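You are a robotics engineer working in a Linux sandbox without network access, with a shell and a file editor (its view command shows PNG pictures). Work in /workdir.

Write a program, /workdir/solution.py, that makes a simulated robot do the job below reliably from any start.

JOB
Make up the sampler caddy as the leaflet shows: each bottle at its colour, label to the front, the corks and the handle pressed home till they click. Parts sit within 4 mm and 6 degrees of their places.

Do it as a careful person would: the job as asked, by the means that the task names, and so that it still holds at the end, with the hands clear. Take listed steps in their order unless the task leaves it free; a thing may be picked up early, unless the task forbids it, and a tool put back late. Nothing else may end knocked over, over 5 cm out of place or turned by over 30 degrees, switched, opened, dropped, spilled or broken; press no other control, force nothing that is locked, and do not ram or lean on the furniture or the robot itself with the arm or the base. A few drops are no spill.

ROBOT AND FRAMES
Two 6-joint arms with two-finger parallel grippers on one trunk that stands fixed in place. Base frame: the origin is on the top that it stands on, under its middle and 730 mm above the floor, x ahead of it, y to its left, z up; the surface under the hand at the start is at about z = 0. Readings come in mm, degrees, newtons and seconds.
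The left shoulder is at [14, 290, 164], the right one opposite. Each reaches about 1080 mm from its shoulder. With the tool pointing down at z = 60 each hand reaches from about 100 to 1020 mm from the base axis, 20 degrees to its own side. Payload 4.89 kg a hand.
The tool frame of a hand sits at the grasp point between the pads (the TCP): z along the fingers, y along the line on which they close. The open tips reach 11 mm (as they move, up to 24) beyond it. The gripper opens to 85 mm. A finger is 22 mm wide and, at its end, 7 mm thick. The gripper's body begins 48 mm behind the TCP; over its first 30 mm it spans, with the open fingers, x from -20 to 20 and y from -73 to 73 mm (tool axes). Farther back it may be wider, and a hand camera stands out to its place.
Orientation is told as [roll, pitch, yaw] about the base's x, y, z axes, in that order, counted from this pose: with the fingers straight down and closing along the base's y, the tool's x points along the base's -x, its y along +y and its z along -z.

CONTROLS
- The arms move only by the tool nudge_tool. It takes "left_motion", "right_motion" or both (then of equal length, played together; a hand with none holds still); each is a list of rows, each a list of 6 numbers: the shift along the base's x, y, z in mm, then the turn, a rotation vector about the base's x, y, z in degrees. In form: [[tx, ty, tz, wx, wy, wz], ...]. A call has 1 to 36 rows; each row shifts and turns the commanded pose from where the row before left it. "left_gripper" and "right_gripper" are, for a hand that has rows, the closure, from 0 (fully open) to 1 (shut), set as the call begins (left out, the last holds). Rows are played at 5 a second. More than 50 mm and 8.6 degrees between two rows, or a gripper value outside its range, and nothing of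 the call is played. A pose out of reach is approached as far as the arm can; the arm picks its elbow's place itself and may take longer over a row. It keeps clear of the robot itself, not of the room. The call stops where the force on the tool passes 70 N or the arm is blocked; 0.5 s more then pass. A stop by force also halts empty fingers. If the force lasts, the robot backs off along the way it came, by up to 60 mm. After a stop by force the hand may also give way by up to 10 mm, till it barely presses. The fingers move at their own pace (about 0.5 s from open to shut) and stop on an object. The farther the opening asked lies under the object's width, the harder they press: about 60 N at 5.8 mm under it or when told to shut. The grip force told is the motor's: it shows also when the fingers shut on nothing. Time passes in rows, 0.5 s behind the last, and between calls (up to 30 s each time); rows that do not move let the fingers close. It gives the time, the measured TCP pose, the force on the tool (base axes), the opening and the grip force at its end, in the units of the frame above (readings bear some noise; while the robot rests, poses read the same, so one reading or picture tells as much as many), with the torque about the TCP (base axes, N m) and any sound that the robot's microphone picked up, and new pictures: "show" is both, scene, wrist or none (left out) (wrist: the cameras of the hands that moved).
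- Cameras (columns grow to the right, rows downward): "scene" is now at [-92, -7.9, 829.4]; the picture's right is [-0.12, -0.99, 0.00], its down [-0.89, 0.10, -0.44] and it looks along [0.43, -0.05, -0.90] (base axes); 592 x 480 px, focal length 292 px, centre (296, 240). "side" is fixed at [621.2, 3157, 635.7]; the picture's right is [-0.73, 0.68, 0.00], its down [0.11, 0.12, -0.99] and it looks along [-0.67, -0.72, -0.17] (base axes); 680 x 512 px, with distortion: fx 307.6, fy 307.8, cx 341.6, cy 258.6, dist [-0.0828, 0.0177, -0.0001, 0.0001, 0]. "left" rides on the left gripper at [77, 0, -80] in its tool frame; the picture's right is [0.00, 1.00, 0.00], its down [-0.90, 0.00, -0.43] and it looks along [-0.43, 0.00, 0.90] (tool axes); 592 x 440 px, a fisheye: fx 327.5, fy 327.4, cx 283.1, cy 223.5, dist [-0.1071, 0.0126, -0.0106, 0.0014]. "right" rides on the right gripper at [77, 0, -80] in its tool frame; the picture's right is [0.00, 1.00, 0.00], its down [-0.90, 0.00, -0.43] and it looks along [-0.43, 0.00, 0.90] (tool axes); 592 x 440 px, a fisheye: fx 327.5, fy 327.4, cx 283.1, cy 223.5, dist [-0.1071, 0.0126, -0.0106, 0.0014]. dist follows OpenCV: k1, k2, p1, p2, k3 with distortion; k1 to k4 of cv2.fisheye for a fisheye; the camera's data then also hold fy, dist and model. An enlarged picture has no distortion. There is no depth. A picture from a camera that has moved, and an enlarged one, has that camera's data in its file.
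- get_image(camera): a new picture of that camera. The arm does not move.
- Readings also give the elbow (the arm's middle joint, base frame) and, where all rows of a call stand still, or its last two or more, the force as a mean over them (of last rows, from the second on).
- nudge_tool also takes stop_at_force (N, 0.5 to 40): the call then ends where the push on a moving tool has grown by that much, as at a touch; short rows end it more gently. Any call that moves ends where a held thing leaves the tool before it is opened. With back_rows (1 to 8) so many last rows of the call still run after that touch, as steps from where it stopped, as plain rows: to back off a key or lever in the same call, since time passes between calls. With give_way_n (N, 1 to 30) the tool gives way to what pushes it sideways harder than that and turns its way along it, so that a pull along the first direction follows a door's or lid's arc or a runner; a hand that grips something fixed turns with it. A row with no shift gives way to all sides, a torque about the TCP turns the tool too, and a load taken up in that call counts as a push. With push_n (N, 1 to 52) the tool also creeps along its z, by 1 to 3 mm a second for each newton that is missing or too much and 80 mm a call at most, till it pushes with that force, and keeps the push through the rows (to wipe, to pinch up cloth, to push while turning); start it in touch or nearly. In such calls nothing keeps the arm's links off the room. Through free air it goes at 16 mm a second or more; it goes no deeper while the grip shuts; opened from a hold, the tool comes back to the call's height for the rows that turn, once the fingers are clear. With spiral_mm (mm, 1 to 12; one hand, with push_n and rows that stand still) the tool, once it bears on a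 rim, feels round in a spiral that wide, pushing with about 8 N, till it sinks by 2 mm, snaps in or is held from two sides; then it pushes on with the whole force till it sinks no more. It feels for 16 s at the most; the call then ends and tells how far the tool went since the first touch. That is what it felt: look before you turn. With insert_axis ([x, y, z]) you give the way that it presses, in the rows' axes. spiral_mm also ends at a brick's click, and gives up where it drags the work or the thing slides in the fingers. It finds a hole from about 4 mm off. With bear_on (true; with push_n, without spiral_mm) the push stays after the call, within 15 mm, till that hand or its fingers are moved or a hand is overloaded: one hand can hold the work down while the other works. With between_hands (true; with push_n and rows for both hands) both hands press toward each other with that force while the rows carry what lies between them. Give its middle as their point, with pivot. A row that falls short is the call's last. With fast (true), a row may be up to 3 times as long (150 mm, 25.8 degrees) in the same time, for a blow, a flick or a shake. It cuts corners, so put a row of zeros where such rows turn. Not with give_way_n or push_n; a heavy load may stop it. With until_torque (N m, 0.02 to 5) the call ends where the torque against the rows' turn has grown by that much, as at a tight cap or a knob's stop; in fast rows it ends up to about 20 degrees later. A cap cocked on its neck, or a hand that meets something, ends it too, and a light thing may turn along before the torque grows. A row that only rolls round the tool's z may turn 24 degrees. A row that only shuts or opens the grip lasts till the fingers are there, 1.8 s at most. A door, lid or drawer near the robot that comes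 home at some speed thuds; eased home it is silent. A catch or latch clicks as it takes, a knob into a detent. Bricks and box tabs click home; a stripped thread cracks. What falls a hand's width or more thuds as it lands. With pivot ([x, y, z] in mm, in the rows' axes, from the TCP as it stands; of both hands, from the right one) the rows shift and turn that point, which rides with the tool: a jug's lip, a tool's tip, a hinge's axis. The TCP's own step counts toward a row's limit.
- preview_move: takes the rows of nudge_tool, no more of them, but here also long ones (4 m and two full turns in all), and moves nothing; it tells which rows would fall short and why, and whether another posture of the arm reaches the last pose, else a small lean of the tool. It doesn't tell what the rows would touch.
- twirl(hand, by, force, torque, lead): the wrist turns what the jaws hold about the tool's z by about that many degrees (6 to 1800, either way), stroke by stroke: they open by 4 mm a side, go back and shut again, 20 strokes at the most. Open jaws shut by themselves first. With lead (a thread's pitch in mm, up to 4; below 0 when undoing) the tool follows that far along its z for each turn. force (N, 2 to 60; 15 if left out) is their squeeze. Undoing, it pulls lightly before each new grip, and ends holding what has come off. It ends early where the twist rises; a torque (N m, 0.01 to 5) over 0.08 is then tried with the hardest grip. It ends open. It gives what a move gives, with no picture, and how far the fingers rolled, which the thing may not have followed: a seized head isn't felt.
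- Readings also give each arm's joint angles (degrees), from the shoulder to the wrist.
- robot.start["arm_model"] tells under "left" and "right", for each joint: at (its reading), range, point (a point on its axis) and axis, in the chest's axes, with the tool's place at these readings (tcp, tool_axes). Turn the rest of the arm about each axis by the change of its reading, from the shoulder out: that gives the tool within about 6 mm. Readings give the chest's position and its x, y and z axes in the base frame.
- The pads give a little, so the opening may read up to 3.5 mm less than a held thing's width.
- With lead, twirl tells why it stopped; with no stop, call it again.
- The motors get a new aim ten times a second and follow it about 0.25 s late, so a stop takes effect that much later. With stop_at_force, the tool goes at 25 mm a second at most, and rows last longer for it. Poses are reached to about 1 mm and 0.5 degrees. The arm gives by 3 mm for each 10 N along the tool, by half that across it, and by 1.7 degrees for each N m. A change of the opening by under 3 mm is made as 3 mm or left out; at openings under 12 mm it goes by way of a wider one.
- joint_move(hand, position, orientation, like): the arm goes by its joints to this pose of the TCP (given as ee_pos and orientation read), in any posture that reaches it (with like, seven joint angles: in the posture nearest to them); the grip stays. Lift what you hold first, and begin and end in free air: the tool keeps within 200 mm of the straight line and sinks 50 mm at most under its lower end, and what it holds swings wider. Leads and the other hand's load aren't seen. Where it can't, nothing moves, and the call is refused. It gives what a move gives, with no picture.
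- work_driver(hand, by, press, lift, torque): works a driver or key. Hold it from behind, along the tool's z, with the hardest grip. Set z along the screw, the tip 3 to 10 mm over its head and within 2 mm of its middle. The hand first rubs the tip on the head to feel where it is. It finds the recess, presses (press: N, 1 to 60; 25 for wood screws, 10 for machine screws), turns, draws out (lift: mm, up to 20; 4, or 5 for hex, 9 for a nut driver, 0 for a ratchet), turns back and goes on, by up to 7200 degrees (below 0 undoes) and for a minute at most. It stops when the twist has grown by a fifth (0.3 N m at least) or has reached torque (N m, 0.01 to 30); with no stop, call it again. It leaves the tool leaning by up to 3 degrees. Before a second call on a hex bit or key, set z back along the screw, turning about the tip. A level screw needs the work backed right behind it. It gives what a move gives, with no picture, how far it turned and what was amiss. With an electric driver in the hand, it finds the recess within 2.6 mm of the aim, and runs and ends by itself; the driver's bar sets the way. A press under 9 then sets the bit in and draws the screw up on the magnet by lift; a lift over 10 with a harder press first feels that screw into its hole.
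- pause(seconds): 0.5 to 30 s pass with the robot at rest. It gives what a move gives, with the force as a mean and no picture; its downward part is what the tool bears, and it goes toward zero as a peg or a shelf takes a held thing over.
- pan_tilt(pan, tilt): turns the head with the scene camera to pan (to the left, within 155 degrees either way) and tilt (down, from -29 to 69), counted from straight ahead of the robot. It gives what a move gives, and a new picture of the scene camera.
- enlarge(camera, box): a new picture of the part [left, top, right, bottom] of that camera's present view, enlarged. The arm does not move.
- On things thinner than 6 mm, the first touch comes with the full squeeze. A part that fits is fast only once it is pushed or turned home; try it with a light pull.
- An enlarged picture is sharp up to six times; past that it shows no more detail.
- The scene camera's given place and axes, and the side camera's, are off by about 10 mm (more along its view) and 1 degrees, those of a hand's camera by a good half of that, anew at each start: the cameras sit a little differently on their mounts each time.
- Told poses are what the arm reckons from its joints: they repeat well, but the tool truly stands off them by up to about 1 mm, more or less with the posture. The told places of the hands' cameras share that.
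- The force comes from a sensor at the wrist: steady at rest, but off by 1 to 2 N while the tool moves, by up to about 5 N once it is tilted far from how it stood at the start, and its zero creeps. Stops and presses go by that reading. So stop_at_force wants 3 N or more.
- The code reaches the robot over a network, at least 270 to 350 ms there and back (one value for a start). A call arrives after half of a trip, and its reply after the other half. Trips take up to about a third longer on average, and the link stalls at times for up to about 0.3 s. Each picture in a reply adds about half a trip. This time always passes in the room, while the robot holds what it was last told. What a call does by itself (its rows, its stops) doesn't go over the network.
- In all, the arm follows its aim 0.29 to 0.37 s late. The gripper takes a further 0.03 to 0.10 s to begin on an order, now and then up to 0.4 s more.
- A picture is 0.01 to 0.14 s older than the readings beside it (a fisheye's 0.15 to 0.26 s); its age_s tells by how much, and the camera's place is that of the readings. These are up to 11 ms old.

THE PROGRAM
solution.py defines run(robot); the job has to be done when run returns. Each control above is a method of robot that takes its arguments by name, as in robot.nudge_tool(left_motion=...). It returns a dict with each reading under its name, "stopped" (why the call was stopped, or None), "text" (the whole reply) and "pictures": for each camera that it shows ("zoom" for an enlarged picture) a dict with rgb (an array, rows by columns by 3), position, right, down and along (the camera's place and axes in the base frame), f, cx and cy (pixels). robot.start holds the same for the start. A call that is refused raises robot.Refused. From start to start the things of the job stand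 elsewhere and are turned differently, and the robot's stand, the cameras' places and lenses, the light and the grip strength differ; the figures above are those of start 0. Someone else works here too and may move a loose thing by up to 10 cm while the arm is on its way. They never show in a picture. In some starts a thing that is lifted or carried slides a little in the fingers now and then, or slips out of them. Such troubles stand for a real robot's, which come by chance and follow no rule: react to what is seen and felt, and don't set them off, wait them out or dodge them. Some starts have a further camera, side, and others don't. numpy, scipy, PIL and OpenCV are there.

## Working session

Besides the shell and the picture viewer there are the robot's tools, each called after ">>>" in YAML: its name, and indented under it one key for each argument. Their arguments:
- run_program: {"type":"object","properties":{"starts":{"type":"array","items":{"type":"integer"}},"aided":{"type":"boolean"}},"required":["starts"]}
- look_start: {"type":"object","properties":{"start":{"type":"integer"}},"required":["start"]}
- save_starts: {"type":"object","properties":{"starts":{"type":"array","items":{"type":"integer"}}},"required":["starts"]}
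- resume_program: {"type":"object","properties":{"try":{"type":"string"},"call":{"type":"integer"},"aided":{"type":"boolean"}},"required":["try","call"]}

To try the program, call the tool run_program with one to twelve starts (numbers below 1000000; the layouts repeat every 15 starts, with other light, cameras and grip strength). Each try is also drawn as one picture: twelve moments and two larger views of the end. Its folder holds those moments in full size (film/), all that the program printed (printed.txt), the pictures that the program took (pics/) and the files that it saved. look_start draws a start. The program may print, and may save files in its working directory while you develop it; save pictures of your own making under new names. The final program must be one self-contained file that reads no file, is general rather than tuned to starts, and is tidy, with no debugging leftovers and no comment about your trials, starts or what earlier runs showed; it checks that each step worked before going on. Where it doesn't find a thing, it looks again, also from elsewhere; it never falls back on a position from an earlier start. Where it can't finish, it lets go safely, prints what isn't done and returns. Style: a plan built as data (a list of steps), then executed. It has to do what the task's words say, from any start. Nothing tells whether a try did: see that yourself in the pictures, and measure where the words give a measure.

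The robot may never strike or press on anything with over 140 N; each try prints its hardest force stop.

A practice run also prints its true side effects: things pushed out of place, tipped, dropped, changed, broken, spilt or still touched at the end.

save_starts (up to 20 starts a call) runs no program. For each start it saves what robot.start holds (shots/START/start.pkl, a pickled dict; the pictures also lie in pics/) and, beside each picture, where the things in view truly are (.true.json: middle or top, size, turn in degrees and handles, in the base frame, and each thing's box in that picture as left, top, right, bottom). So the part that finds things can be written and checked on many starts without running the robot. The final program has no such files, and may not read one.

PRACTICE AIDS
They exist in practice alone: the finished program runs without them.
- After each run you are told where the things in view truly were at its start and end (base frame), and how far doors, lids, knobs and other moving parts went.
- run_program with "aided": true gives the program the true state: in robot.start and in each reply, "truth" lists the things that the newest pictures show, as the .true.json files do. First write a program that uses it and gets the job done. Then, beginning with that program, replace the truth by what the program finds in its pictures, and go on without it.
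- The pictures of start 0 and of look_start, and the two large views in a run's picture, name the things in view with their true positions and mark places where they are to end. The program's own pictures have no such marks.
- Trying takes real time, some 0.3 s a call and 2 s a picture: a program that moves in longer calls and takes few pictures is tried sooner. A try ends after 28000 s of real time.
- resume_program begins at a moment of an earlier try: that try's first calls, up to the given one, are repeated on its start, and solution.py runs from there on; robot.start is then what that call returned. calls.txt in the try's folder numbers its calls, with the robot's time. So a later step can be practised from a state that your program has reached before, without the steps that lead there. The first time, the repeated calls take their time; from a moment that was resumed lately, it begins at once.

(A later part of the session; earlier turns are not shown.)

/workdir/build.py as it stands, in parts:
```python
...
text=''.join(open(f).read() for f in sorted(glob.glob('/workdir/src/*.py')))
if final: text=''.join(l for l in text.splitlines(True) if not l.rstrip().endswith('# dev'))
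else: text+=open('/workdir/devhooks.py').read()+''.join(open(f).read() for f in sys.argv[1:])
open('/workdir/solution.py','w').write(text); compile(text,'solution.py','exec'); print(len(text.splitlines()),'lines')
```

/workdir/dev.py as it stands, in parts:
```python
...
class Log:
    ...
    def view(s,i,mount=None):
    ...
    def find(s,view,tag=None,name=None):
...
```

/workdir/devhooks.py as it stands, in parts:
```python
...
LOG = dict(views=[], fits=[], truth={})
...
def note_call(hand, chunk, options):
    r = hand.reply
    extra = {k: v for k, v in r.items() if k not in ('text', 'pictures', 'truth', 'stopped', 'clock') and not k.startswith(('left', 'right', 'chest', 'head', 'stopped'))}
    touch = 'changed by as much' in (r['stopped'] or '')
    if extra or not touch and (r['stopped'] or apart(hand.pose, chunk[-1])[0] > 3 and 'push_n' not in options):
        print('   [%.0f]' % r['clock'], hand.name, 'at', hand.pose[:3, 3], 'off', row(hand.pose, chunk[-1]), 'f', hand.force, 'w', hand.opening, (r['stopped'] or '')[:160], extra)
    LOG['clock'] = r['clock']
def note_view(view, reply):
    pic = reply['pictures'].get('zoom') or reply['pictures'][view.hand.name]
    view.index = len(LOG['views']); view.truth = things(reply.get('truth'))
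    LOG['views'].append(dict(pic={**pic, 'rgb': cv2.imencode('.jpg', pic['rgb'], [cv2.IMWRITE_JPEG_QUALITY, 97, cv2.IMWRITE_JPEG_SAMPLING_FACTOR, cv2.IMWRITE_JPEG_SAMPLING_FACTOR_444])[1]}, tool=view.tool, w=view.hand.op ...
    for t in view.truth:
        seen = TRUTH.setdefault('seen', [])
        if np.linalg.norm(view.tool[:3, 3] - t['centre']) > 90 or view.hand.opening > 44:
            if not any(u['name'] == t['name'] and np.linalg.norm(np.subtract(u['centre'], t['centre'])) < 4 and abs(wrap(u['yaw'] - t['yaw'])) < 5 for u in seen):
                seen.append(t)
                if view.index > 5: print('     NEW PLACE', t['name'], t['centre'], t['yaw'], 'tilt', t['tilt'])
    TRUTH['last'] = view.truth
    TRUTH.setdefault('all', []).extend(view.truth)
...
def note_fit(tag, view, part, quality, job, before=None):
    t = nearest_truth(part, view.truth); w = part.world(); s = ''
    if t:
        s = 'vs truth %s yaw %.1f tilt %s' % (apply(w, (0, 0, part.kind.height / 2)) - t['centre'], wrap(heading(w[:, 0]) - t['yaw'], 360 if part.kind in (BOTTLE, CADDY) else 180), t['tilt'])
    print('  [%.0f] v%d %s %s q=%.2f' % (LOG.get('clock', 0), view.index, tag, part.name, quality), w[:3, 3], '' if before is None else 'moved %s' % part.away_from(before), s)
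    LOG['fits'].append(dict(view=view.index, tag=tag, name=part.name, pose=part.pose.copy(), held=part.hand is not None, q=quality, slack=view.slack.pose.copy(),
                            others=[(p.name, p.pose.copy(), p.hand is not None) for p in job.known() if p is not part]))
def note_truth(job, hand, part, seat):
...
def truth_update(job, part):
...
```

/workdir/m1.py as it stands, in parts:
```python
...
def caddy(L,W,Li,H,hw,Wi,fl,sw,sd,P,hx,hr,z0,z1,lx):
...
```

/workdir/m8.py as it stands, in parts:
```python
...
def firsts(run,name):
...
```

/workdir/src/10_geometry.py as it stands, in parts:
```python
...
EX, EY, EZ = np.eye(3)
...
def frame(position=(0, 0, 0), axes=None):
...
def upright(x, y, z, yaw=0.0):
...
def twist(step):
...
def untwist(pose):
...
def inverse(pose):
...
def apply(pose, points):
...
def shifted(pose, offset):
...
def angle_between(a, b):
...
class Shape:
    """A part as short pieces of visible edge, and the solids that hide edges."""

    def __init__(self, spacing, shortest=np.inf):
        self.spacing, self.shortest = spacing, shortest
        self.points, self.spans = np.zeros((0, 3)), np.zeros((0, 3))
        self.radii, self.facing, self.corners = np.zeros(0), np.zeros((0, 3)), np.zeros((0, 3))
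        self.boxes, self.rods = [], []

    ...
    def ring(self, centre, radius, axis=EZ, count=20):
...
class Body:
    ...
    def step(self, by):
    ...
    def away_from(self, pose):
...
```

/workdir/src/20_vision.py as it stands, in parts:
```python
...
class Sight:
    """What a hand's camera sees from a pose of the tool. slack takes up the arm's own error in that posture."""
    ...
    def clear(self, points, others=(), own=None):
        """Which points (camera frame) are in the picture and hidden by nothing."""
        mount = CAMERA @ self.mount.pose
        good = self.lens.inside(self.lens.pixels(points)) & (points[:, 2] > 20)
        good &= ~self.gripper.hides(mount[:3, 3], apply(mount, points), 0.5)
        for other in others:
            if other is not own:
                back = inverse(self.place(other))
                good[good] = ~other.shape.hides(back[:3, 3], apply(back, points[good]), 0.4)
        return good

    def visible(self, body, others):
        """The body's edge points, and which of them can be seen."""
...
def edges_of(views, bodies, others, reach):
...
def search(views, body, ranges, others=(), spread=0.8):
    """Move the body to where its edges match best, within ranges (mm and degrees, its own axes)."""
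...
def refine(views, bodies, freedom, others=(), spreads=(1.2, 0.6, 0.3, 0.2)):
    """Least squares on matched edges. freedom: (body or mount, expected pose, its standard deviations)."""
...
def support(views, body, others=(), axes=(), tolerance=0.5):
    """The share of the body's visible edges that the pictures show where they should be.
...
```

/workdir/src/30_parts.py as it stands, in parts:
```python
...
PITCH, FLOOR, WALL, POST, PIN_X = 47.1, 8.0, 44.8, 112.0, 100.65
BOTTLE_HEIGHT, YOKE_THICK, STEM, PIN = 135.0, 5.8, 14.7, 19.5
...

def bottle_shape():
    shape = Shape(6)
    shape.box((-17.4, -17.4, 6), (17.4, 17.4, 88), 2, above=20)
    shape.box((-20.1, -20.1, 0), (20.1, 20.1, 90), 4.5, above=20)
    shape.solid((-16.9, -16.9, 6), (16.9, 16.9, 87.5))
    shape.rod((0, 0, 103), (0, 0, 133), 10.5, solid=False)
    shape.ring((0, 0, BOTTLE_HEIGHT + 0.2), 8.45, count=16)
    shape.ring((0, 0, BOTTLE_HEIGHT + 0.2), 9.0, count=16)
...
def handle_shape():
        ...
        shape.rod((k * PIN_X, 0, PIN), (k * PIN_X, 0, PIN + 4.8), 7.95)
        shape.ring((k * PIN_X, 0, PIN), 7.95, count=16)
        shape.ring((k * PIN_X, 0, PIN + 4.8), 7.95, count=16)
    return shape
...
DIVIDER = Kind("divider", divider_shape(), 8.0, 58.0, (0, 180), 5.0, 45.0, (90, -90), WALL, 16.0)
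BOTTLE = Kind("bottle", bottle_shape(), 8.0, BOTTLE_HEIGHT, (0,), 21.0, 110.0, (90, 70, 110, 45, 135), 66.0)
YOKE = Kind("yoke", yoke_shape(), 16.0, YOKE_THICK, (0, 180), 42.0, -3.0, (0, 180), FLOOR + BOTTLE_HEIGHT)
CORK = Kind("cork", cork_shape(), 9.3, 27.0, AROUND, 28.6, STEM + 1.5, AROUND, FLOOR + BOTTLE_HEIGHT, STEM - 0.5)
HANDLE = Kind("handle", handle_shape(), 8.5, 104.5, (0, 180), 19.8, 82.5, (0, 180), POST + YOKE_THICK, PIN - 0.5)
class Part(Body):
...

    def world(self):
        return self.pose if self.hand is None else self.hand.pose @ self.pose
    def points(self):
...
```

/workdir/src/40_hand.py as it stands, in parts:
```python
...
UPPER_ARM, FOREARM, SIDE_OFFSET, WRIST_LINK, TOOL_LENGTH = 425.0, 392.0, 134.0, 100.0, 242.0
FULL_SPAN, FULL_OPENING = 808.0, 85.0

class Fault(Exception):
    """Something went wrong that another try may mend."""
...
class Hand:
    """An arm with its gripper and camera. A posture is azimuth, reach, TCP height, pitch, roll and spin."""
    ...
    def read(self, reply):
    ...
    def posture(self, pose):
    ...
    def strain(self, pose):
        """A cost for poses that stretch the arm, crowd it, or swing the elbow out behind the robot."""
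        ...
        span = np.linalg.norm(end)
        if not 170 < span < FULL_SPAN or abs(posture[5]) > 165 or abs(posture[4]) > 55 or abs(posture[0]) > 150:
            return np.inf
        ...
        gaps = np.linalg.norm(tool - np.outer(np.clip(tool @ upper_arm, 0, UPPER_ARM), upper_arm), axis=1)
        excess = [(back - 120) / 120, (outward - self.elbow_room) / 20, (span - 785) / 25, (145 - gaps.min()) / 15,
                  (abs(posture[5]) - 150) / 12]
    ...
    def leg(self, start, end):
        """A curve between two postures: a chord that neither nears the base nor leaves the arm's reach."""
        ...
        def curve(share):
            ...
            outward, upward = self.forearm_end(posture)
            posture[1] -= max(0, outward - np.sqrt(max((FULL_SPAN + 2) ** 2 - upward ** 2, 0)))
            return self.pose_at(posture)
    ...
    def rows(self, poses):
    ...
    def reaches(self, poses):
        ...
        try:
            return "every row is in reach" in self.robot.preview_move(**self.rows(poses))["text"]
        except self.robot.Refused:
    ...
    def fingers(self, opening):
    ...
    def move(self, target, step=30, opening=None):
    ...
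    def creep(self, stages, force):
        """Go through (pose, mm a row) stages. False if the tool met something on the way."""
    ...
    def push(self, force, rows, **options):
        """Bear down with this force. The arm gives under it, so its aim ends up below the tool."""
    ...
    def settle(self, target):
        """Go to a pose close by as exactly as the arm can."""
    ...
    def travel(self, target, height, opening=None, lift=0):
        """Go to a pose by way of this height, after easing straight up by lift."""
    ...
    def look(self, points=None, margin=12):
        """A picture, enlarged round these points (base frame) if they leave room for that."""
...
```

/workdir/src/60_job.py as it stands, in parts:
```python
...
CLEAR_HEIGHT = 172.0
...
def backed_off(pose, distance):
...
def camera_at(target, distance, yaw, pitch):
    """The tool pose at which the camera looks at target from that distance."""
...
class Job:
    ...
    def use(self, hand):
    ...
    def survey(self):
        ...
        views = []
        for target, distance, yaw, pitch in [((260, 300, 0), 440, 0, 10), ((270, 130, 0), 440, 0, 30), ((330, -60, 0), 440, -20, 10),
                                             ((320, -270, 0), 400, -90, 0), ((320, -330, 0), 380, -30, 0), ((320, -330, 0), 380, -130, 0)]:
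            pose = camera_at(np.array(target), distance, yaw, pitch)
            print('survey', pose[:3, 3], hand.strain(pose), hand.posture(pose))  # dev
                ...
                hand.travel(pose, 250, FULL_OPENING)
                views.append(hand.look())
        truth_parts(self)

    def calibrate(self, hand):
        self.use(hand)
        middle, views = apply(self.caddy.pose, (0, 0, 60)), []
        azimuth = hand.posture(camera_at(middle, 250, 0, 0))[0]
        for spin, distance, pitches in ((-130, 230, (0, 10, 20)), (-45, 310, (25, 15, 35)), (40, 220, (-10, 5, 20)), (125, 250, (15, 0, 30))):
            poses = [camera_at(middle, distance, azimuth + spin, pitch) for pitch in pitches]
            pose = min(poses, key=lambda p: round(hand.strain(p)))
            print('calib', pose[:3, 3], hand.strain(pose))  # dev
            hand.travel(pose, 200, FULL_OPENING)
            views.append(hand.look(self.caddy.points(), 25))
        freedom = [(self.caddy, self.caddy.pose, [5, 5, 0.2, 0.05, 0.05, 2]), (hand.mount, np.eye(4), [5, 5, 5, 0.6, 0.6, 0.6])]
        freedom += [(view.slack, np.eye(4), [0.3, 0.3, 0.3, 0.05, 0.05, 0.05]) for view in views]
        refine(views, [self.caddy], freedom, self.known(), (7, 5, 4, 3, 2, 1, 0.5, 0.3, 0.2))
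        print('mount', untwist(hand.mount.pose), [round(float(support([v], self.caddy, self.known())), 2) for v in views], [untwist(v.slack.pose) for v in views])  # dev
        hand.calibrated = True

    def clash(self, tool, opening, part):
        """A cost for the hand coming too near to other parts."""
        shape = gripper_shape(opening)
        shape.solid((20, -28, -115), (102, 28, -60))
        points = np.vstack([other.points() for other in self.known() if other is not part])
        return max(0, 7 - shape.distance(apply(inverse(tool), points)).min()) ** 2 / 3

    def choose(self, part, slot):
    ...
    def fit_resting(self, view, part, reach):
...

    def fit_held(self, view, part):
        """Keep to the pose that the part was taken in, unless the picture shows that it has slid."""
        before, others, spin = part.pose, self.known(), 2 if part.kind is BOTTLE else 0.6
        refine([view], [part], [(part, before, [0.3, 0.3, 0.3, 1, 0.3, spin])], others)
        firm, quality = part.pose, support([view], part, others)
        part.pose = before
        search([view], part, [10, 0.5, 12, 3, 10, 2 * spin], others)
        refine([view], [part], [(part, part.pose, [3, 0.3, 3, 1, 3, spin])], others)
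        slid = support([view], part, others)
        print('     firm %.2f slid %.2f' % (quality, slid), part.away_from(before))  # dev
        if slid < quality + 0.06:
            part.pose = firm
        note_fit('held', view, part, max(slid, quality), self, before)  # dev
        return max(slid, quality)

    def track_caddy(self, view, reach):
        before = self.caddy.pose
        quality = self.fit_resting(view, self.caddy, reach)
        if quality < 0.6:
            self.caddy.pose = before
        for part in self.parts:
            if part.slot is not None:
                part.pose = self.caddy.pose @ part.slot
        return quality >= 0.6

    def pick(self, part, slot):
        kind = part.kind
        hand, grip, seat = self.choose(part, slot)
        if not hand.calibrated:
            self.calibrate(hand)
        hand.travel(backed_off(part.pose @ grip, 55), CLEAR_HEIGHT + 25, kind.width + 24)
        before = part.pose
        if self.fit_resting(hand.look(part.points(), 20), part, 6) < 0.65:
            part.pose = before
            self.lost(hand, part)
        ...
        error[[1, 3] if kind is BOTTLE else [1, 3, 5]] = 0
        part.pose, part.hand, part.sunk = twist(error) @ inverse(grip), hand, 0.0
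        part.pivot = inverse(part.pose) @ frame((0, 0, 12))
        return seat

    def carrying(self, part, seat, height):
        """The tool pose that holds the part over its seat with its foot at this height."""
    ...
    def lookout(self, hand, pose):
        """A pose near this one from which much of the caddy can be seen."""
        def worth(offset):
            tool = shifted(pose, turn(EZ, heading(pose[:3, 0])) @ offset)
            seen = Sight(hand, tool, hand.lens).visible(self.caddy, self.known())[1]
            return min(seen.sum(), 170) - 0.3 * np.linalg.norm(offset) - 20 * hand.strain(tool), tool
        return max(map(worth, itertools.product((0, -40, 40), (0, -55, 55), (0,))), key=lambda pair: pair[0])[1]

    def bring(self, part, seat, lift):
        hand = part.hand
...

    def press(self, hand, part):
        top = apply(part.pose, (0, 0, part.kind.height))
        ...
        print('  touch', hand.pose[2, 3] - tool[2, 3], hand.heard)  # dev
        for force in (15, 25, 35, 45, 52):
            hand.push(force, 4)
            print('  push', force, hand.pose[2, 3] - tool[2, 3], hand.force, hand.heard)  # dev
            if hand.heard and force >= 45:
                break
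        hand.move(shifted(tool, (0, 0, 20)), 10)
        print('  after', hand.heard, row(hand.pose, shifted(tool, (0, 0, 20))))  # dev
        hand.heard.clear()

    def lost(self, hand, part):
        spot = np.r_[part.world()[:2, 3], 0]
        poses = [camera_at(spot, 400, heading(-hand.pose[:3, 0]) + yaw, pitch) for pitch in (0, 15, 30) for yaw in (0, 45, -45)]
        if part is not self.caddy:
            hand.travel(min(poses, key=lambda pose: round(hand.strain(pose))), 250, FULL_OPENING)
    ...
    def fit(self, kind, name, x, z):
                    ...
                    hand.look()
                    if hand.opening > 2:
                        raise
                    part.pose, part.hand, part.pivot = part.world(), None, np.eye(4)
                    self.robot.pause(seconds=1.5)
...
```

View /workdir/tmp/a.png

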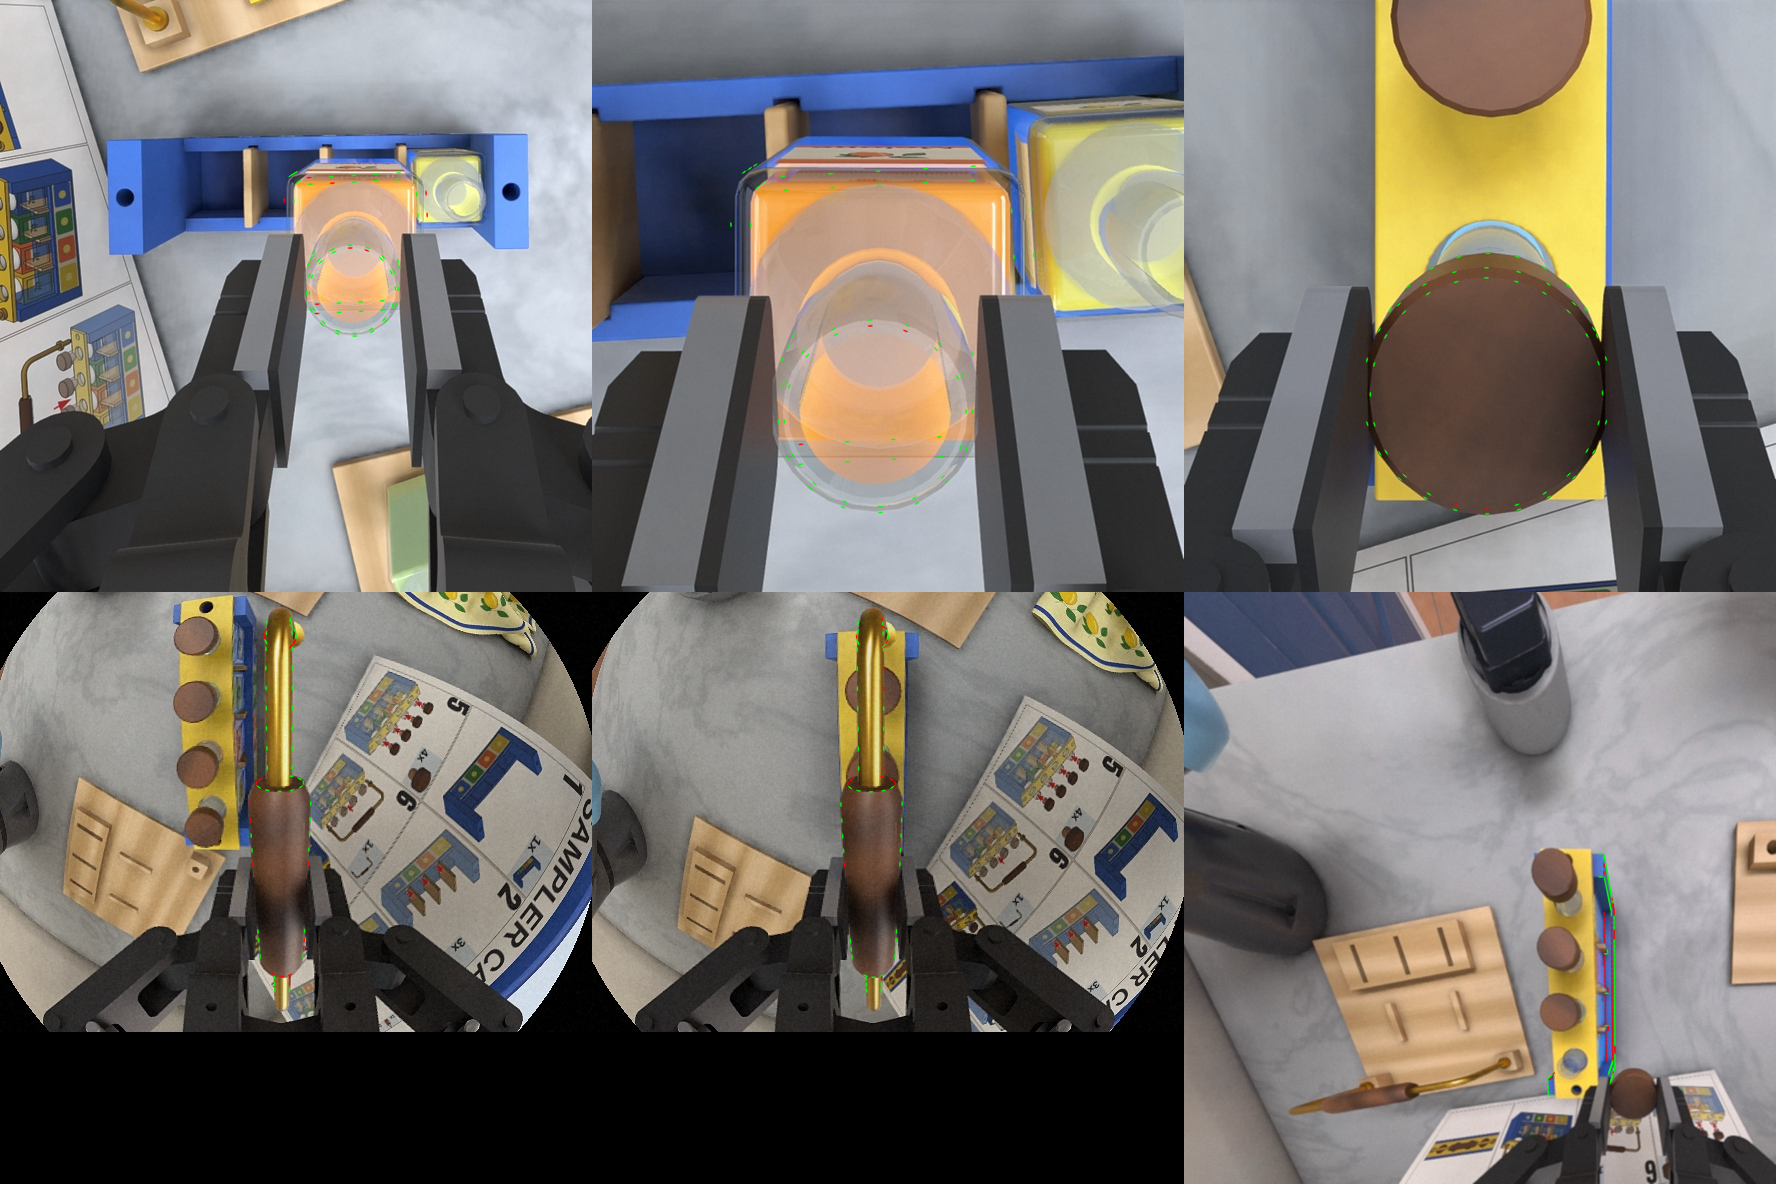

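```bash
cd /workdir && python3 - <<'E'
def sub(f,a,b):
    s=open(f).read(); assert s.count(a)==1,(f,a,s.count(a)); open(f,'w').write(s.replace(a,b))
G='src/10_geometry.py'; V='src/20_vision.py'; P='src/30_parts.py'; H='src/40_hand.py'; J='src/60_job.py'
sub(G,"""    def __init__(self, spacing, shortest=np.inf):
        self.spacing, self.shortest = spacing, shortest
""","""    def __init__(self, spacing, shortest=np.inf, fringe=0.4):
        self.spacing, self.shortest, self.fringe = spacing, shortest, fringe
""")
sub(V,"apply(back, points[good]), 0.4)","apply(back, points[good]), other.shape.fringe)")
sub(P,"""def bottle_shape():
    shape = Shape(6)""","""def bottle_shape():
    shape = Shape(6, fringe=6)""")
sub(P,"""    def world(self):""","""    def hold(self, hand, pose):
        \"\"\"From now on the pose counts from this hand's tool frame, and fits turn it about the pads' middle.\"\"\"
        self.hand, self.pose, self.pivot, self.sunk = hand, pose, inverse(pose) @ frame((0, 0, 12)), 0.0

    def world(self):""")
s=open(J).read()
i=s.index('    def fit_held'); j=s.index('    def track_caddy')
s=s[:i]+'''    def fit_held(self, view, part):
        """Keep to the pose that the part was taken in, unless the picture shows that it has slid."""
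        before, others, axes = part.pose, self.known(), (0, 2, 3, 4)
        roll, spin = 14 if part.kind is HANDLE else 2, 4 if part.kind is BOTTLE else 1.5
        refine([view], [part], [(part, before, [0.3, 0.6, 0.3, roll / 2, 0.3, spin / 2])], others)
        fits = [(support([view], part, others, axes), 0.1, part.pose)]
        if fits[0][0] < 0.88:
            for drop in range(0, 25, 4):
                part.hold(part.hand, shifted(before, -drop * view.tool[2, :3]))
                search([view], part, [4, 0.6, 3, roll, 10, spin], others)
                refine([view], [part], [(part, part.pose, [2, 0.4, 2, roll / 2, 2, spin / 2])], others)
                fits.append((support([view], part, others, axes), -0.002 * drop, part.pose))
        quality, _, pose = max(fits, key=lambda fit: fit[0] + fit[1])
        part.hold(part.hand, pose)
        print('     fits', ' '.join('%.2f' % f[0] for f in fits))  # dev
        note_fit('held', view, part, quality, self, before)  # dev
        return quality

'''+s[j:]
open(J,'w').write(s)
E
cat > m10.py <<'E'
from m8 import *
import time,io,contextlib,dev
dev.note_fit=lambda *a:None
class FJ(Job):
    def __init__(s,o): s.o=o
    def known(s): return s.o
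def tr(v,p):
    mid=apply(p.world(),(0,0,p.kind.height/2)); t=min(v.truth,key=lambda t:np.linalg.norm(mid-t['centre'])); return mid-t['centre'],t['tilt'],angle_between(p.world()[:3,2],EZ)
for run in ['011_start2','011_start5','011_start6','011_start7','011_start12']:
  for name in ('divider','bottle','yoke','cork','handle'):
    for l,k,pose,piv in firsts(run,name):
        for kk in (k,k+2):
            if kk>=len(l.fits) or l.fits[kk]['tag']!='held': continue
            v,p,o=l.fit(kk); p.hold(v.hand,pose.copy()); t0=time.time()
            b=io.StringIO()
            with contextlib.redirect_stdout(b): q=FJ(o).fit_held(v,p)
            d=p.away_from(pose); e=tr(v,p)
            if np.abs(d[[0,2,3,4]]).max()>0.9 or q<.7: print(run[4:],name,v.index,b.getvalue().strip(),d,e[0],e[1],'%.1f'%e[2],'%.1fs'%(time.time()-t0))
for run in ['011_start5','011_start6','011_start12']:
    l=Log(run); print(run,[ '%.2f>%.2f'%(f['q'],support([a[0]],a[1],a[2])) for k,f in enumerate(l.fits) if f['name']=='caddy' and f['q']<0.8 for a in [l.fit(k)]])
E
python3 m10.py
```

```text
start5 divider 11 fits 0.59 0.80 0.71 0.68 0.62 0.50 0.40 0.40 [ 0.91  0.28 -0.59 -0.15  0.34  0.45] [-1.41 -1.4   0.8 ] 0 0.4 0.2s
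start5 bottle 28 fits 0.69 0.71 0.70 0.55 0.39 0.38 0.38 0.43 [ 0.2   0.43 -0.12  0.    0.29 -0.53] [-0.2  -0.32  0.64] 0 0.5 0.4s
start5 bottle 32 fits 0.67 0.72 0.71 0.70 0.27 0.17 0.31 0.34 [ 0.07  0.42 -0.14 -0.02  0.15 -0.27] [-0.37 -0.68 -0.27] 0 0.2 0.4s
start5 cork 57 fits 0.70 0.58 0.58 0.69 0.60 0.51 0.19 0.16 [-0.01  0.12  0.1   0.03 -0.    0.01] [-0.05 -0.66  0.62] 0 0.2 0.2s
start5 cork 59 fits 0.69 0.60 0.57 0.66 0.48 0.55 0.22 0.18 [-0.01  0.14  0.11  0.06 -0.    0.01] [-0.77 -0.88  0.32] 0 0.2 0.2s
start6 bottle 31 fits 0.65 0.66 0.67 0.68 0.26 0.23 0.12 0.07 [ 0.03  0.15 -0.17 -0.28  0.17  0.21] [ 0.22 -0.    0.39] 0 0.1 0.4s
start6 bottle 32 fits 0.68 0.69 0.68 0.67 0.13 0.28 0.26 0.32 [ 0.03  0.22 -0.21 -0.22  0.11  0.14] [ 0.38 -0.29  0.23] 0 0.1 0.4s
start6 handle 63 fits 0.39 0.55 0.42 0.54 0.53 0.53 0.32 0.24 [-0.31 -0.18 -0.73 -1.05 -0.95 -0.17] [-1.04 -2.64 -0.6 ] 4 1.1 0.2s
start6 handle 64 fits 0.56 0.58 0.49 0.48 0.28 0.23 0.25 0.17 [-0.21 -0.37 -0.13 -0.8  -0.11 -0.13] [-1.69 -2.4  -0.91] 3 0.5 0.2s
start12 bottle 23 fits 0.74 0.79 0.69 0.64 0.37 0.43 0.45 0.49 [-0.1   0.05 -0.16  1.49  0.36 -4.96] [ 0.9  -0.65  0.53] 0 0.3 0.4s
start12 bottle 24 fits 0.93 [-0.1   0.07 -0.2   1.51  0.38 -5.32] [0.39 0.34 0.05] 0 0.3 0.0s
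start12 bottle 27 fits 0.35 0.50 0.71 0.55 0.64 0.56 0.31 0.32 [ 1.03  0.44  6.86 -0.17 -0.06 -4.73] [-2.72 -2.06 10.74] 1 1.8 0.2s
start12 bottle 28 fits 0.33 0.67 0.91 0.97 0.88 0.83 0.89 0.85 [-1.59  0.18  9.51  0.01  0.53  0.44] [-0.25 -2.    7.85] 1 0.4 0.2s
start12 yoke 39 fits 0.76 0.93 0.92 0.95 0.33 0.32 0.36 0.19 [-0.06 -0.11  1.85  1.16  0.21  0.04] [-0.28 -0.08  0.15] 1 0.9 0.3s
start12 yoke 40 fits 0.82 0.95 0.95 0.95 0.34 0.31 0.23 0.20 [-0.07 -0.17  1.86  0.18  0.21  0.03] [-0.01 -0.29 -0.05] 1 0.2 0.3s
start12 cork 55 fits 0.51 0.60 0.39 0.29 0.26 0.23 0.31 0.25 [-0.04 -0.15 -0.06  0.15 -0.03  0.04] [ 0.32 -0.59  0.03] 0 0.3 0.2s
start12 cork 57 fits 0.55 0.65 0.47 0.26 0.26 0.23 0.23 0.32 [-0.04 -0.15 -0.05  0.16 -0.04  0.04] [ 0.16 -0.74  0.22] 0 0.4 0.2s
011_start5 ['0.79>0.79', '0.68>0.67', '0.78>0.78', '0.77>0.79', '0.78>0.80', '0.63>0.65', '0.77>0.81', '0.69>0.69', '0.46>0.54', '0.65>0.73', '0.45>0.50', '0.45>0.50', '0.44>0.51']
011_start6 ['0.75>0.75', '0.77>0.78', '0.73>0.76', '0.66>0.72']
011_start12 ['0.76>0.79', '0.69>0.71', '0.80>0.88', '0.67>0.72', '0.57>0.65', '0.60>0.61', '0.80>0.80']
```

```bash
cd /workdir && cat > m11.py <<'E'
from m8 import *
def sharp(views,body,others,sig=0.3):
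    s=n=0
    for e in edges_of(views,[body],others,3):
        w=e.strength**2*np.exp(-.5*(e.offsets/np.maximum(sig*e.scale,.7)[:,None])**2); s+=w.max(1).sum(); n+=e.count
    return s/max(n,8)
def tr(v,p):
    mid=apply(p.world(),(0,0,p.kind.height/2)); t=min(v.truth,key=lambda t:np.linalg.norm(mid-t['centre'])); return mid-t['centre'],t['tilt'],angle_between(p.world()[:3,2],EZ)
for run,name,vs in [('011_start12','bottle',(23,27,28)),('011_start6','bottle',(31,32)),('011_start5','cork',(57,)),('011_start12','cork',(55,58)),('011_start12','yoke',(39,)),('011_start5','divider',(11,12)),('011_start2','divider',(11,12))]:
    for l,k,pose,piv in firsts(run,name):
        for kk in (k,k+2):
            if kk>=len(l.fits) or l.fits[kk]['tag']!='held' or l.fits[kk]['view'] not in vs: continue
            v,p,o=l.fit(kk); out=[]
            for drop in range(0,25,2):
                st=shifted(pose,-drop*v.tool[2,:3]); p.hold(v.hand,st)
                refine([v],[p],[(p,st,[.35,.5,.35,.7,.3,2 if name=='bottle' else 1])],o,(.8,.4,.25))
                out.append((sharp([v],p,o),support([v],p,o,(0,2,4)),drop,tr(v,p)[0]))
            b=max(out,key=lambda a:a[0]); print(run[4:],name,v.index,' '.join('%02d'%(100*a[0]) for a in out),'|',' '.join('%02d'%(100*a[1]) for a in out),b[2],b[3])
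l=Log('011_start6')
for i in (63,64):
  v,p,o=l.fit(l.find(i,'held')[0]); pose=p.pose.copy(); out=[]
  for r in range(-8,9):
    p.hold(v.hand,pose); p.step([0,0,0,r,0,0]); st=p.pose
    refine([v],[p],[(p,st,[.35,.5,.35,.3,.3,1])],o,(.8,.4,.25)); out.append((sharp([v],p,o),support([v],p,o,(3,)),r,tr(v,p)))
  print(' '.join('%02d'%(100*a[0]) for a in out),'|',' '.join('%02d'%(100*a[1]) for a in out),max(out,key=lambda a:a[1]))
E
python3 m11.py
```

```text
start12 bottle 23 18 13 13 14 14 14 15 16 15 15 14 15 15 | 78 45 36 44 38 25 23 24 22 18 16 23 35 0 [ 0.89 -0.65  0.59]
start12 bottle 27 16 14 12 14 12 11 15 15 16 16 14 14 13 | 34 25 15 29 26 22 57 74 77 82 72 32 42 16 [0.86 0.78 0.43]
start12 bottle 28 23 21 19 27 26 27 26 35 33 33 31 29 24 | 33 30 25 43 45 54 75 93 89 87 90 79 75 14 [-0.   -0.4   3.14]
start6 bottle 31 15 13 13 11 14 14 12 12 11 11 12 12 11 | 68 23 13 09 15 24 18 11 05 09 10 08 09 0 [ 0.24 -0.02  0.41]
start6 bottle 32 23 20 17 16 20 18 17 16 16 18 16 16 15 | 73 43 20 12 16 14 23 22 19 16 21 24 19 0 [ 0.41 -0.29  0.28]
start5 cork 57 20 22 17 05 08 11 11 12 11 12 09 06 06 | 69 64 50 06 09 10 12 15 14 13 10 02 03 2 [ 0.54 -0.84 -0.98]
start12 cork 55 19 19 17 15 12 15 15 15 15 16 16 16 15 | 49 30 22 20 16 18 17 17 17 16 18 19 22 2 [ 0.49 -0.6  -1.88]
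start12 yoke 39 56 59 54 24 25 17 10 10 10 09 09 12 08 | 82 94 87 32 41 25 13 21 20 22 23 28 24 2 [-0.25 -0.09  0.09]
start5 divider 11 53 49 50 40 43 41 41 41 38 41 38 37 38 | 60 29 52 04 18 22 24 50 17 36 10 24 20 0 [-1.07 -0.42  0.05]
start5 divider 12 67 60 52 48 49 47 46 47 49 48 45 45 44 | 97 68 34 32 35 22 16 51 53 51 40 23 21 0 [-0.72 -0.85 -0.5 ]
start2 divider 11 33 31 29 28 27 23 21 22 21 22 22 20 19 | 70 43 32 14 19 10 10 13 02 27 32 07 19 0 [0.17 0.4  0.24]
start2 divider 12 57 56 51 45 44 43 38 39 36 35 34 33 31 | 99 67 35 33 28 18 14 25 32 41 48 54 13 0 [-0.21  0.13 -0.07]
20 18 18 18 22 22 17 17 17 17 18 17 16 18 15 15 15 | 27 23 09 06 81 82 34 31 44 33 20 18 08 64 09 13 36 (np.float64(0.2215959369217407), 0.8266468258573942, -3, (array([-0.81, -0.51, -1.04]), 4, np.float64(3.487720613252119)))
18 18 16 19 21 20 19 19 22 21 22 23 22 25 25 25 27 | 36 58 22 27 45 55 42 30 80 27 29 21 10 09 08 07 47 (np.float64(0.22240042267318658), 0.8006431288941893, 0, (array([-1.59, -2.72, -0.8 ]), 3, np.float64(0.4305883311471535)))
```

```bash
cd /workdir && python3 - <<'E'
def sub(f,a,b):
    s=open(f).read(); assert s.count(a)==1,(f,a,s.count(a)); open(f,'w').write(s.replace(a,b))
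def cut(f,a,b,new):
    s=open(f).read(); i=s.index(a); j=s.index(b,i); open(f,'w').write(s[:i]+new+s[j:])
G='src/10_geometry.py'; V='src/20_vision.py'; P='src/30_parts.py'; H='src/40_hand.py'; J='src/60_job.py'
sub(P,"""        shape.ring((k * PIN_X, 0, PIN), 7.95, count=16)
        shape.ring((k * PIN_X, 0, PIN + 4.8), 7.95, count=16)""","""        shape.ring((k * PIN_X, 0, PIN + 4.8), 7.95, count=40)""")
sub(H,"""            posture[1] -= max(0, outward - np.sqrt(max((FULL_SPAN + 2) ** 2 - upward ** 2, 0)))""","""            posture[1] -= max(0, outward - np.sqrt(max((FULL_SPAN - 3) ** 2 - upward ** 2, 0)))""")
sub(H,"FULL_SPAN, FULL_OPENING = 808.0, 85.0","FULL_SPAN, FULL_OPENING = 806.0, 85.0")
sub(H,"if not 170 < span < FULL_SPAN or","if not 170 < span < FULL_SPAN - 3 or")
sub(H,"""        excess = [(back - 120) / 120, (outward - self.elbow_room) / 20,""","""        excess = [(back - 120) / (120 if self.side > 0 else 15), (outward - self.elbow_room) / 20,""")
sub(H,"""            return "every row is in reach" in self.robot.preview_move(**self.rows(poses))["text"]""","""            text = self.robot.preview_move(**self.rows(poses))["text"]
            if "every row is in reach" not in text: print('   PREVIEW', text[:330].replace(chr(10), ' '))  # dev
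            return "every row is in reach" in text""")
cut(J,"        for target, distance, yaw, pitch in [((260","            pose = camera_at(np.array(target)","""        for target, distance, yaw, pitch in [((270, 130, 0), 440, 0, 30), ((280, 290, 0), 420, 55, -3), ((280, 290, 0), 400, 130, -3), ((330, -60, 0), 440, -20, 10),
                                             ((320, -270, 0), 400, -90, 0), ((320, -330, 0), 380, -30, 0), ((320, -330, 0), 380, -130, 0)]:
""")
cut(J,"    def calibrate","    def clash",'''    def calibrate(self, hand):
        self.use(hand)
        for _ in range(3):
            middle, views = apply(self.caddy.pose, (0, 0, 60)), []
            azimuth = hand.posture(camera_at(middle, 250, 0, 0))[0]
            for spin, distance, pitches in ((-130, 230, (0, 10, 20)), (-45, 310, (25, 15, 35)), (40, 220, (-10, 5, 20)), (125, 250, (15, 0, 30))):
                poses = [camera_at(middle, distance, azimuth + spin, pitch) for pitch in pitches]
                pose = min(poses, key=lambda p: round(hand.strain(p)))
                hand.travel(pose, 200, FULL_OPENING)
                views.append(hand.look(self.caddy.points(), 25))
            freedom = [(self.caddy, self.caddy.pose, [5, 5, 0.2, 0.05, 0.05, 2]), (hand.mount, np.eye(4), [5, 5, 5, 0.6, 0.6, 0.6])]
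            freedom += [(view.slack, np.eye(4), [0.3, 0.3, 0.3, 0.05, 0.05, 0.05]) for view in views]
            refine(views, [self.caddy], freedom, self.known(), (7, 5, 4, 3, 2, 1, 0.5, 0.3, 0.2))
            supports = [support([v], self.caddy, self.known(), (0, 1)) for v in views]
            print('mount', untwist(hand.mount.pose), np.array(supports))  # dev
            if min(supports) > 0.55:
                hand.calibrated = True
                return
            hand.mount.pose = np.eye(4)
            self.lost(hand, self.caddy)
        raise Fault("no calibration")

''')
cut(J,"    def fit_held","    def track_caddy",'''    def best_held(self, views, part, poses, axes, sigma):
        """Leave the held part at that one of these poses which the pictures bear out best; the first has a start."""
        fits = []
        for pose in poses:
            part.hold(part.hand, pose)
            refine(views, [part], [(part, pose, sigma)], self.known(), (0.8, 0.4, 0.25))
            fits.append((support(views, part, self.known(), axes), part.pose))
        best = int(np.argmax([quality + 0.1 * (k == 0) for k, (quality, _) in enumerate(fits)]))
        print('     fits', ' '.join('%02d' % (100 * f[0]) for f in fits))  # dev
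        part.hold(part.hand, fits[best][1])
        return fits[best][0]

    def fit_held(self, view, part, knocked=False):
        """Keep to the pose that the part was taken in, unless the picture shows that it has slid or turned."""
        before, hand = part.pose, part.hand
        sigma = [0.35, 0.5, 0.35, 0.7, 0.3, 2 if part.kind is BOTTLE else 1]
        if part.kind is HANDLE:
            legs = [apply(part.world(), [(x, -22, PIN), (x, 22, PIN)]) for x in (-PIN_X, PIN_X)]
            close = hand.look(max(legs, key=lambda leg: leg[0] @ hand.pose[:3, 0]), 10)
            rolls = [before @ part.pivot @ twist([0, 0, 0, roll, 0, 0]) @ inverse(part.pivot) for roll in sorted(range(-12, 13), key=abs)]
            self.best_held([close], part, rolls, (3,), [0.35, 0.5, 0.35, 0.5, 0.3, 0.5])
            note_fit('roll', close, part, 0, self, before)  # dev
            sigma[3] = 0.3
        drops = [shifted(part.pose, -drop * view.tool[2, :3]) for drop in np.arange(0, 25, 1.5)]
        quality = self.best_held([view], part, drops, (0, 2, 4), sigma)
        if knocked or quality < 0.45:
            poses = [part.pose]
            for start in (before, poses[0]):
                part.hold(hand, start)
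                search([view], part, [5, 0.6, 5, 1, 12, 2], self.known())
                refine([view], [part], [(part, part.pose, [2, 0.4, 2, 0.5, 2, 1])], self.known())
                poses.append(part.pose)
            quality = self.best_held([view], part, poses, (0, 2, 4), sigma)
        note_fit('held', view, part, quality, self, before)  # dev
        return quality

''')
cut(J,"    def track_caddy","    def pick",'''    def track_caddy(self, view, reach):
        before = self.caddy.pose
        quality = self.fit_resting(view, self.caddy, reach)
        self.follow_caddy()
        yoke = [part for part in self.parts if part.kind is YOKE and part.slot is not None]
        if yoke:
            print('     yoke support %.2f' % support([view], yoke[0], self.known(), tolerance=1))  # dev
            quality = max(quality, support([view], yoke[0], self.known(), tolerance=1))
        if quality < 0.6:
            self.caddy.pose = before
            self.follow_caddy()
        return quality >= 0.6

    def follow_caddy(self):
        for part in self.parts:
            if part.slot is not None:
                part.pose = self.caddy.pose @ part.slot

''')
sub(J,"""        part.pose, part.hand, part.sunk = twist(error) @ inverse(grip), hand, 0.0
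        part.pivot = inverse(part.pose) @ frame((0, 0, 12))
""","""        part.hold(hand, twist(error) @ inverse(grip))
        part.firm = part.pose  # dev
""")
sub(J,"""            seen = Sight(hand, tool, hand.lens).visible(self.caddy, self.known())[1]
""","""            seen = Sight(hand, tool, hand.lens).visible(self.caddy, self.known())[1]
""")
cut(J,"    def bring","    def press",'''    def check_hold(self, part):
        if abs(part.hand.opening - part.kind.width) > 3:
            raise Fault(f"the {part.name} has slipped out")

    def bring(self, part, seat, lift, knocked):
        hand = part.hand
        for _ in range(3):
            high = self.lookout(hand, self.carrying(part, seat, CLEAR_HEIGHT))
            hand.travel(high, high[2, 3], lift=lift)
            self.check_hold(part)
            view, lift = hand.look(np.vstack([self.caddy.points(), part.points()]), 15), 0
            self.fit_held(view, part, knocked)
            if self.track_caddy(view, 8):
                return
            self.lost(hand, self.caddy)
        raise Fault("the caddy cannot be found")

    def insert(self, part, seat):
        """Lower the held part into its seat; tells how far above it the part came to bear."""
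        hand, kind, bottom = part.hand, part.kind, seat[2, 3]
        above = self.carrying(part, seat, kind.entry + 14)
        hand.travel(self.carrying(part, seat, max(kind.entry + 14, part.world()[2, 3])), hand.aim[2, 3] - 20)
        hand.move(self.carrying(part, seat, min(kind.entry + 35, part.world()[2, 3])))
        hand.creep([(above, 5), (above, 5)], 4.5)
        self.check_hold(part)
        cell = apply(self.caddy.pose @ upright(seat[0, 3], 0, 40), list(itertools.product((-45, 45), (-30, 30), (0,))))
        view = hand.look(np.vstack([part.points(), cell]), 15)
        self.fit_held(view, part)
        if kind in (DIVIDER, BOTTLE) and not self.track_caddy(view, 2):
            return np.inf
        hand.settle(self.carrying(part, seat, kind.entry + 5))
        note_truth(self, hand, part, seat)  # dev
        heights = [(kind.entry - 6, 1.5), (min(kind.entry - 7, bottom + 5), 5), (bottom - 4, 1.5)]
        hand.creep([(self.carrying(part, seat, height), step) for height, step in heights], 4.5)
        print('  depth', part.world()[2, 3] - bottom, hand.force)  # dev
        self.check_hold(part)
        if abs(part.world()[2, 3] - bottom) > 3:
            self.fit_held(hand.look(np.vstack([part.points(), cell]), 15), part)
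            print('  depth seen', part.world()[2, 3] - bottom)  # dev
        if bottom + 3 < part.world()[2, 3] < kind.entry + 1.5 and kind is not HANDLE:
            hand.push(8, 4, spiral_mm=2.5)
            print('  SPIRAL', part.world()[2, 3] - bottom, hand.force)  # dev
            if bottom + 3 < part.world()[2, 3] < kind.entry - 8:
                hand.creep([(shifted(hand.aim, (0, 0, bottom - 4 - part.world()[2, 3])), 2)], 4.5)
                print('  depth after', part.world()[2, 3] - bottom, hand.force)  # dev
        self.check_hold(part)
        return part.world()[2, 3] - bottom

    def put(self, part, seat):
        hand, kind = part.hand, part.kind
        for attempt in range(4):
            self.bring(part, seat, 25 if attempt == 0 else max(5, kind.entry + 8 - part.world()[2, 3]), attempt > 0)
            if abs(self.insert(part, seat)) < 3:
                break
        else:
            raise Fault(f"the {part.name} does not go in")
        hand.fingers(kind.width + 10)
        part.pose, part.hand, part.pivot, part.slot = self.caddy.pose @ seat, None, np.eye(4), seat
        hand.move(backed_off(hand.aim, 45), 20)
        view = hand.look(self.caddy.points(), 15)
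        self.track_caddy(view, 3)
        before = part.pose
        search([view], part, [3, 3, 5, 2, 2, 3], self.known())
        refine([view], [part], [(part, before, [1, 1, 2, 1, 1, 2])], self.known())
        note_fit('placed', view, part, support([view], part, self.known()), self, before)  # dev
        if kind in (CORK, HANDLE):
            self.press(hand, part)
        part.pose = before

''')
sub(J,"""        for force in (15, 25, 35, 45, 52):
            hand.push(force, 4)
            print('  push', force, hand.pose[2, 3] - tool[2, 3], hand.force, hand.heard)  # dev
            if hand.heard and force >= 45:
                break""","""        hand.heard.clear()
        for force in (22, 38, 52):
            hand.push(force, 4)
            print('  push', force, hand.pose[2, 3] - tool[2, 3], hand.force, hand.heard)  # dev
            if hand.heard:
                break""")
sub(J,"""        hand.look()
        truth_update(self, part)
""","""        hand.look()
        truth_update(self, part)
        self.follow_caddy()
""")
sub(J,"""                    if hand.opening > 2:
                        raise
""","""                    if abs(hand.opening - kind.width) < 3:
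                        raise
                    hand.move(shifted(hand.aim, (0, 0, 40)))
""")
D='devhooks.py'
sub(D,"""    print('  [%.0f] v%d %s""","""    if t and tag == 'held':
        e = apply(part.hand.pose @ part.firm, (0, 0, part.kind.height / 2)) - t['centre']
        if np.abs(e).max() > 1.8: s += ' SLIDE %s' % -e
    print('  [%.0f] v%d %s""")
sub(D,"held=part.hand is not None, q=quality,","held=part.hand is not None, q=quality, before=before, firm=getattr(part, 'firm', None),")
sub(D,"    LOG['clock'] = r['clock']","    LOG['clock'] = r['clock']; LOG.setdefault('calls', []).append({k: v for k, v in r.items() if k not in ('pictures', 'truth', 'text')})")
sub(D,"if view.index > 5:","if view.index > 6:")
E
python3 build.py; python3 - <<'E'
from dev import *
import pickle
for n in (0,5):
    class R: start=pickle.load(open(f'shots/{n}/start.pkl','rb'))
    h=Hand(R,'left',150)
for t,d,y,p in [((280, 290, 0), 420, 55, -3), ((280, 290, 0), 400, 130, -3),((280, 290, 0), 420, 65, -3)]:
    pose=camera_at(np.array(t),d,y,p); print(pose[:3,3],h.strain(pose),h.posture(pose))
E
```

```text
1155 lines
[211.71 192.47 293.38] 1.124823030578401 [-29.96 243.94 293.38  -0.26   2.99  84.95]
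[350.41 206.09 275.8 ] 0.031876095766036144 [-15.78 348.11 275.8    2.48   1.69 145.82]
[229.68 182.09 293.38] 0.7646904169780946 [-29.96 266.91 293.38   0.26   2.99  94.97]
```

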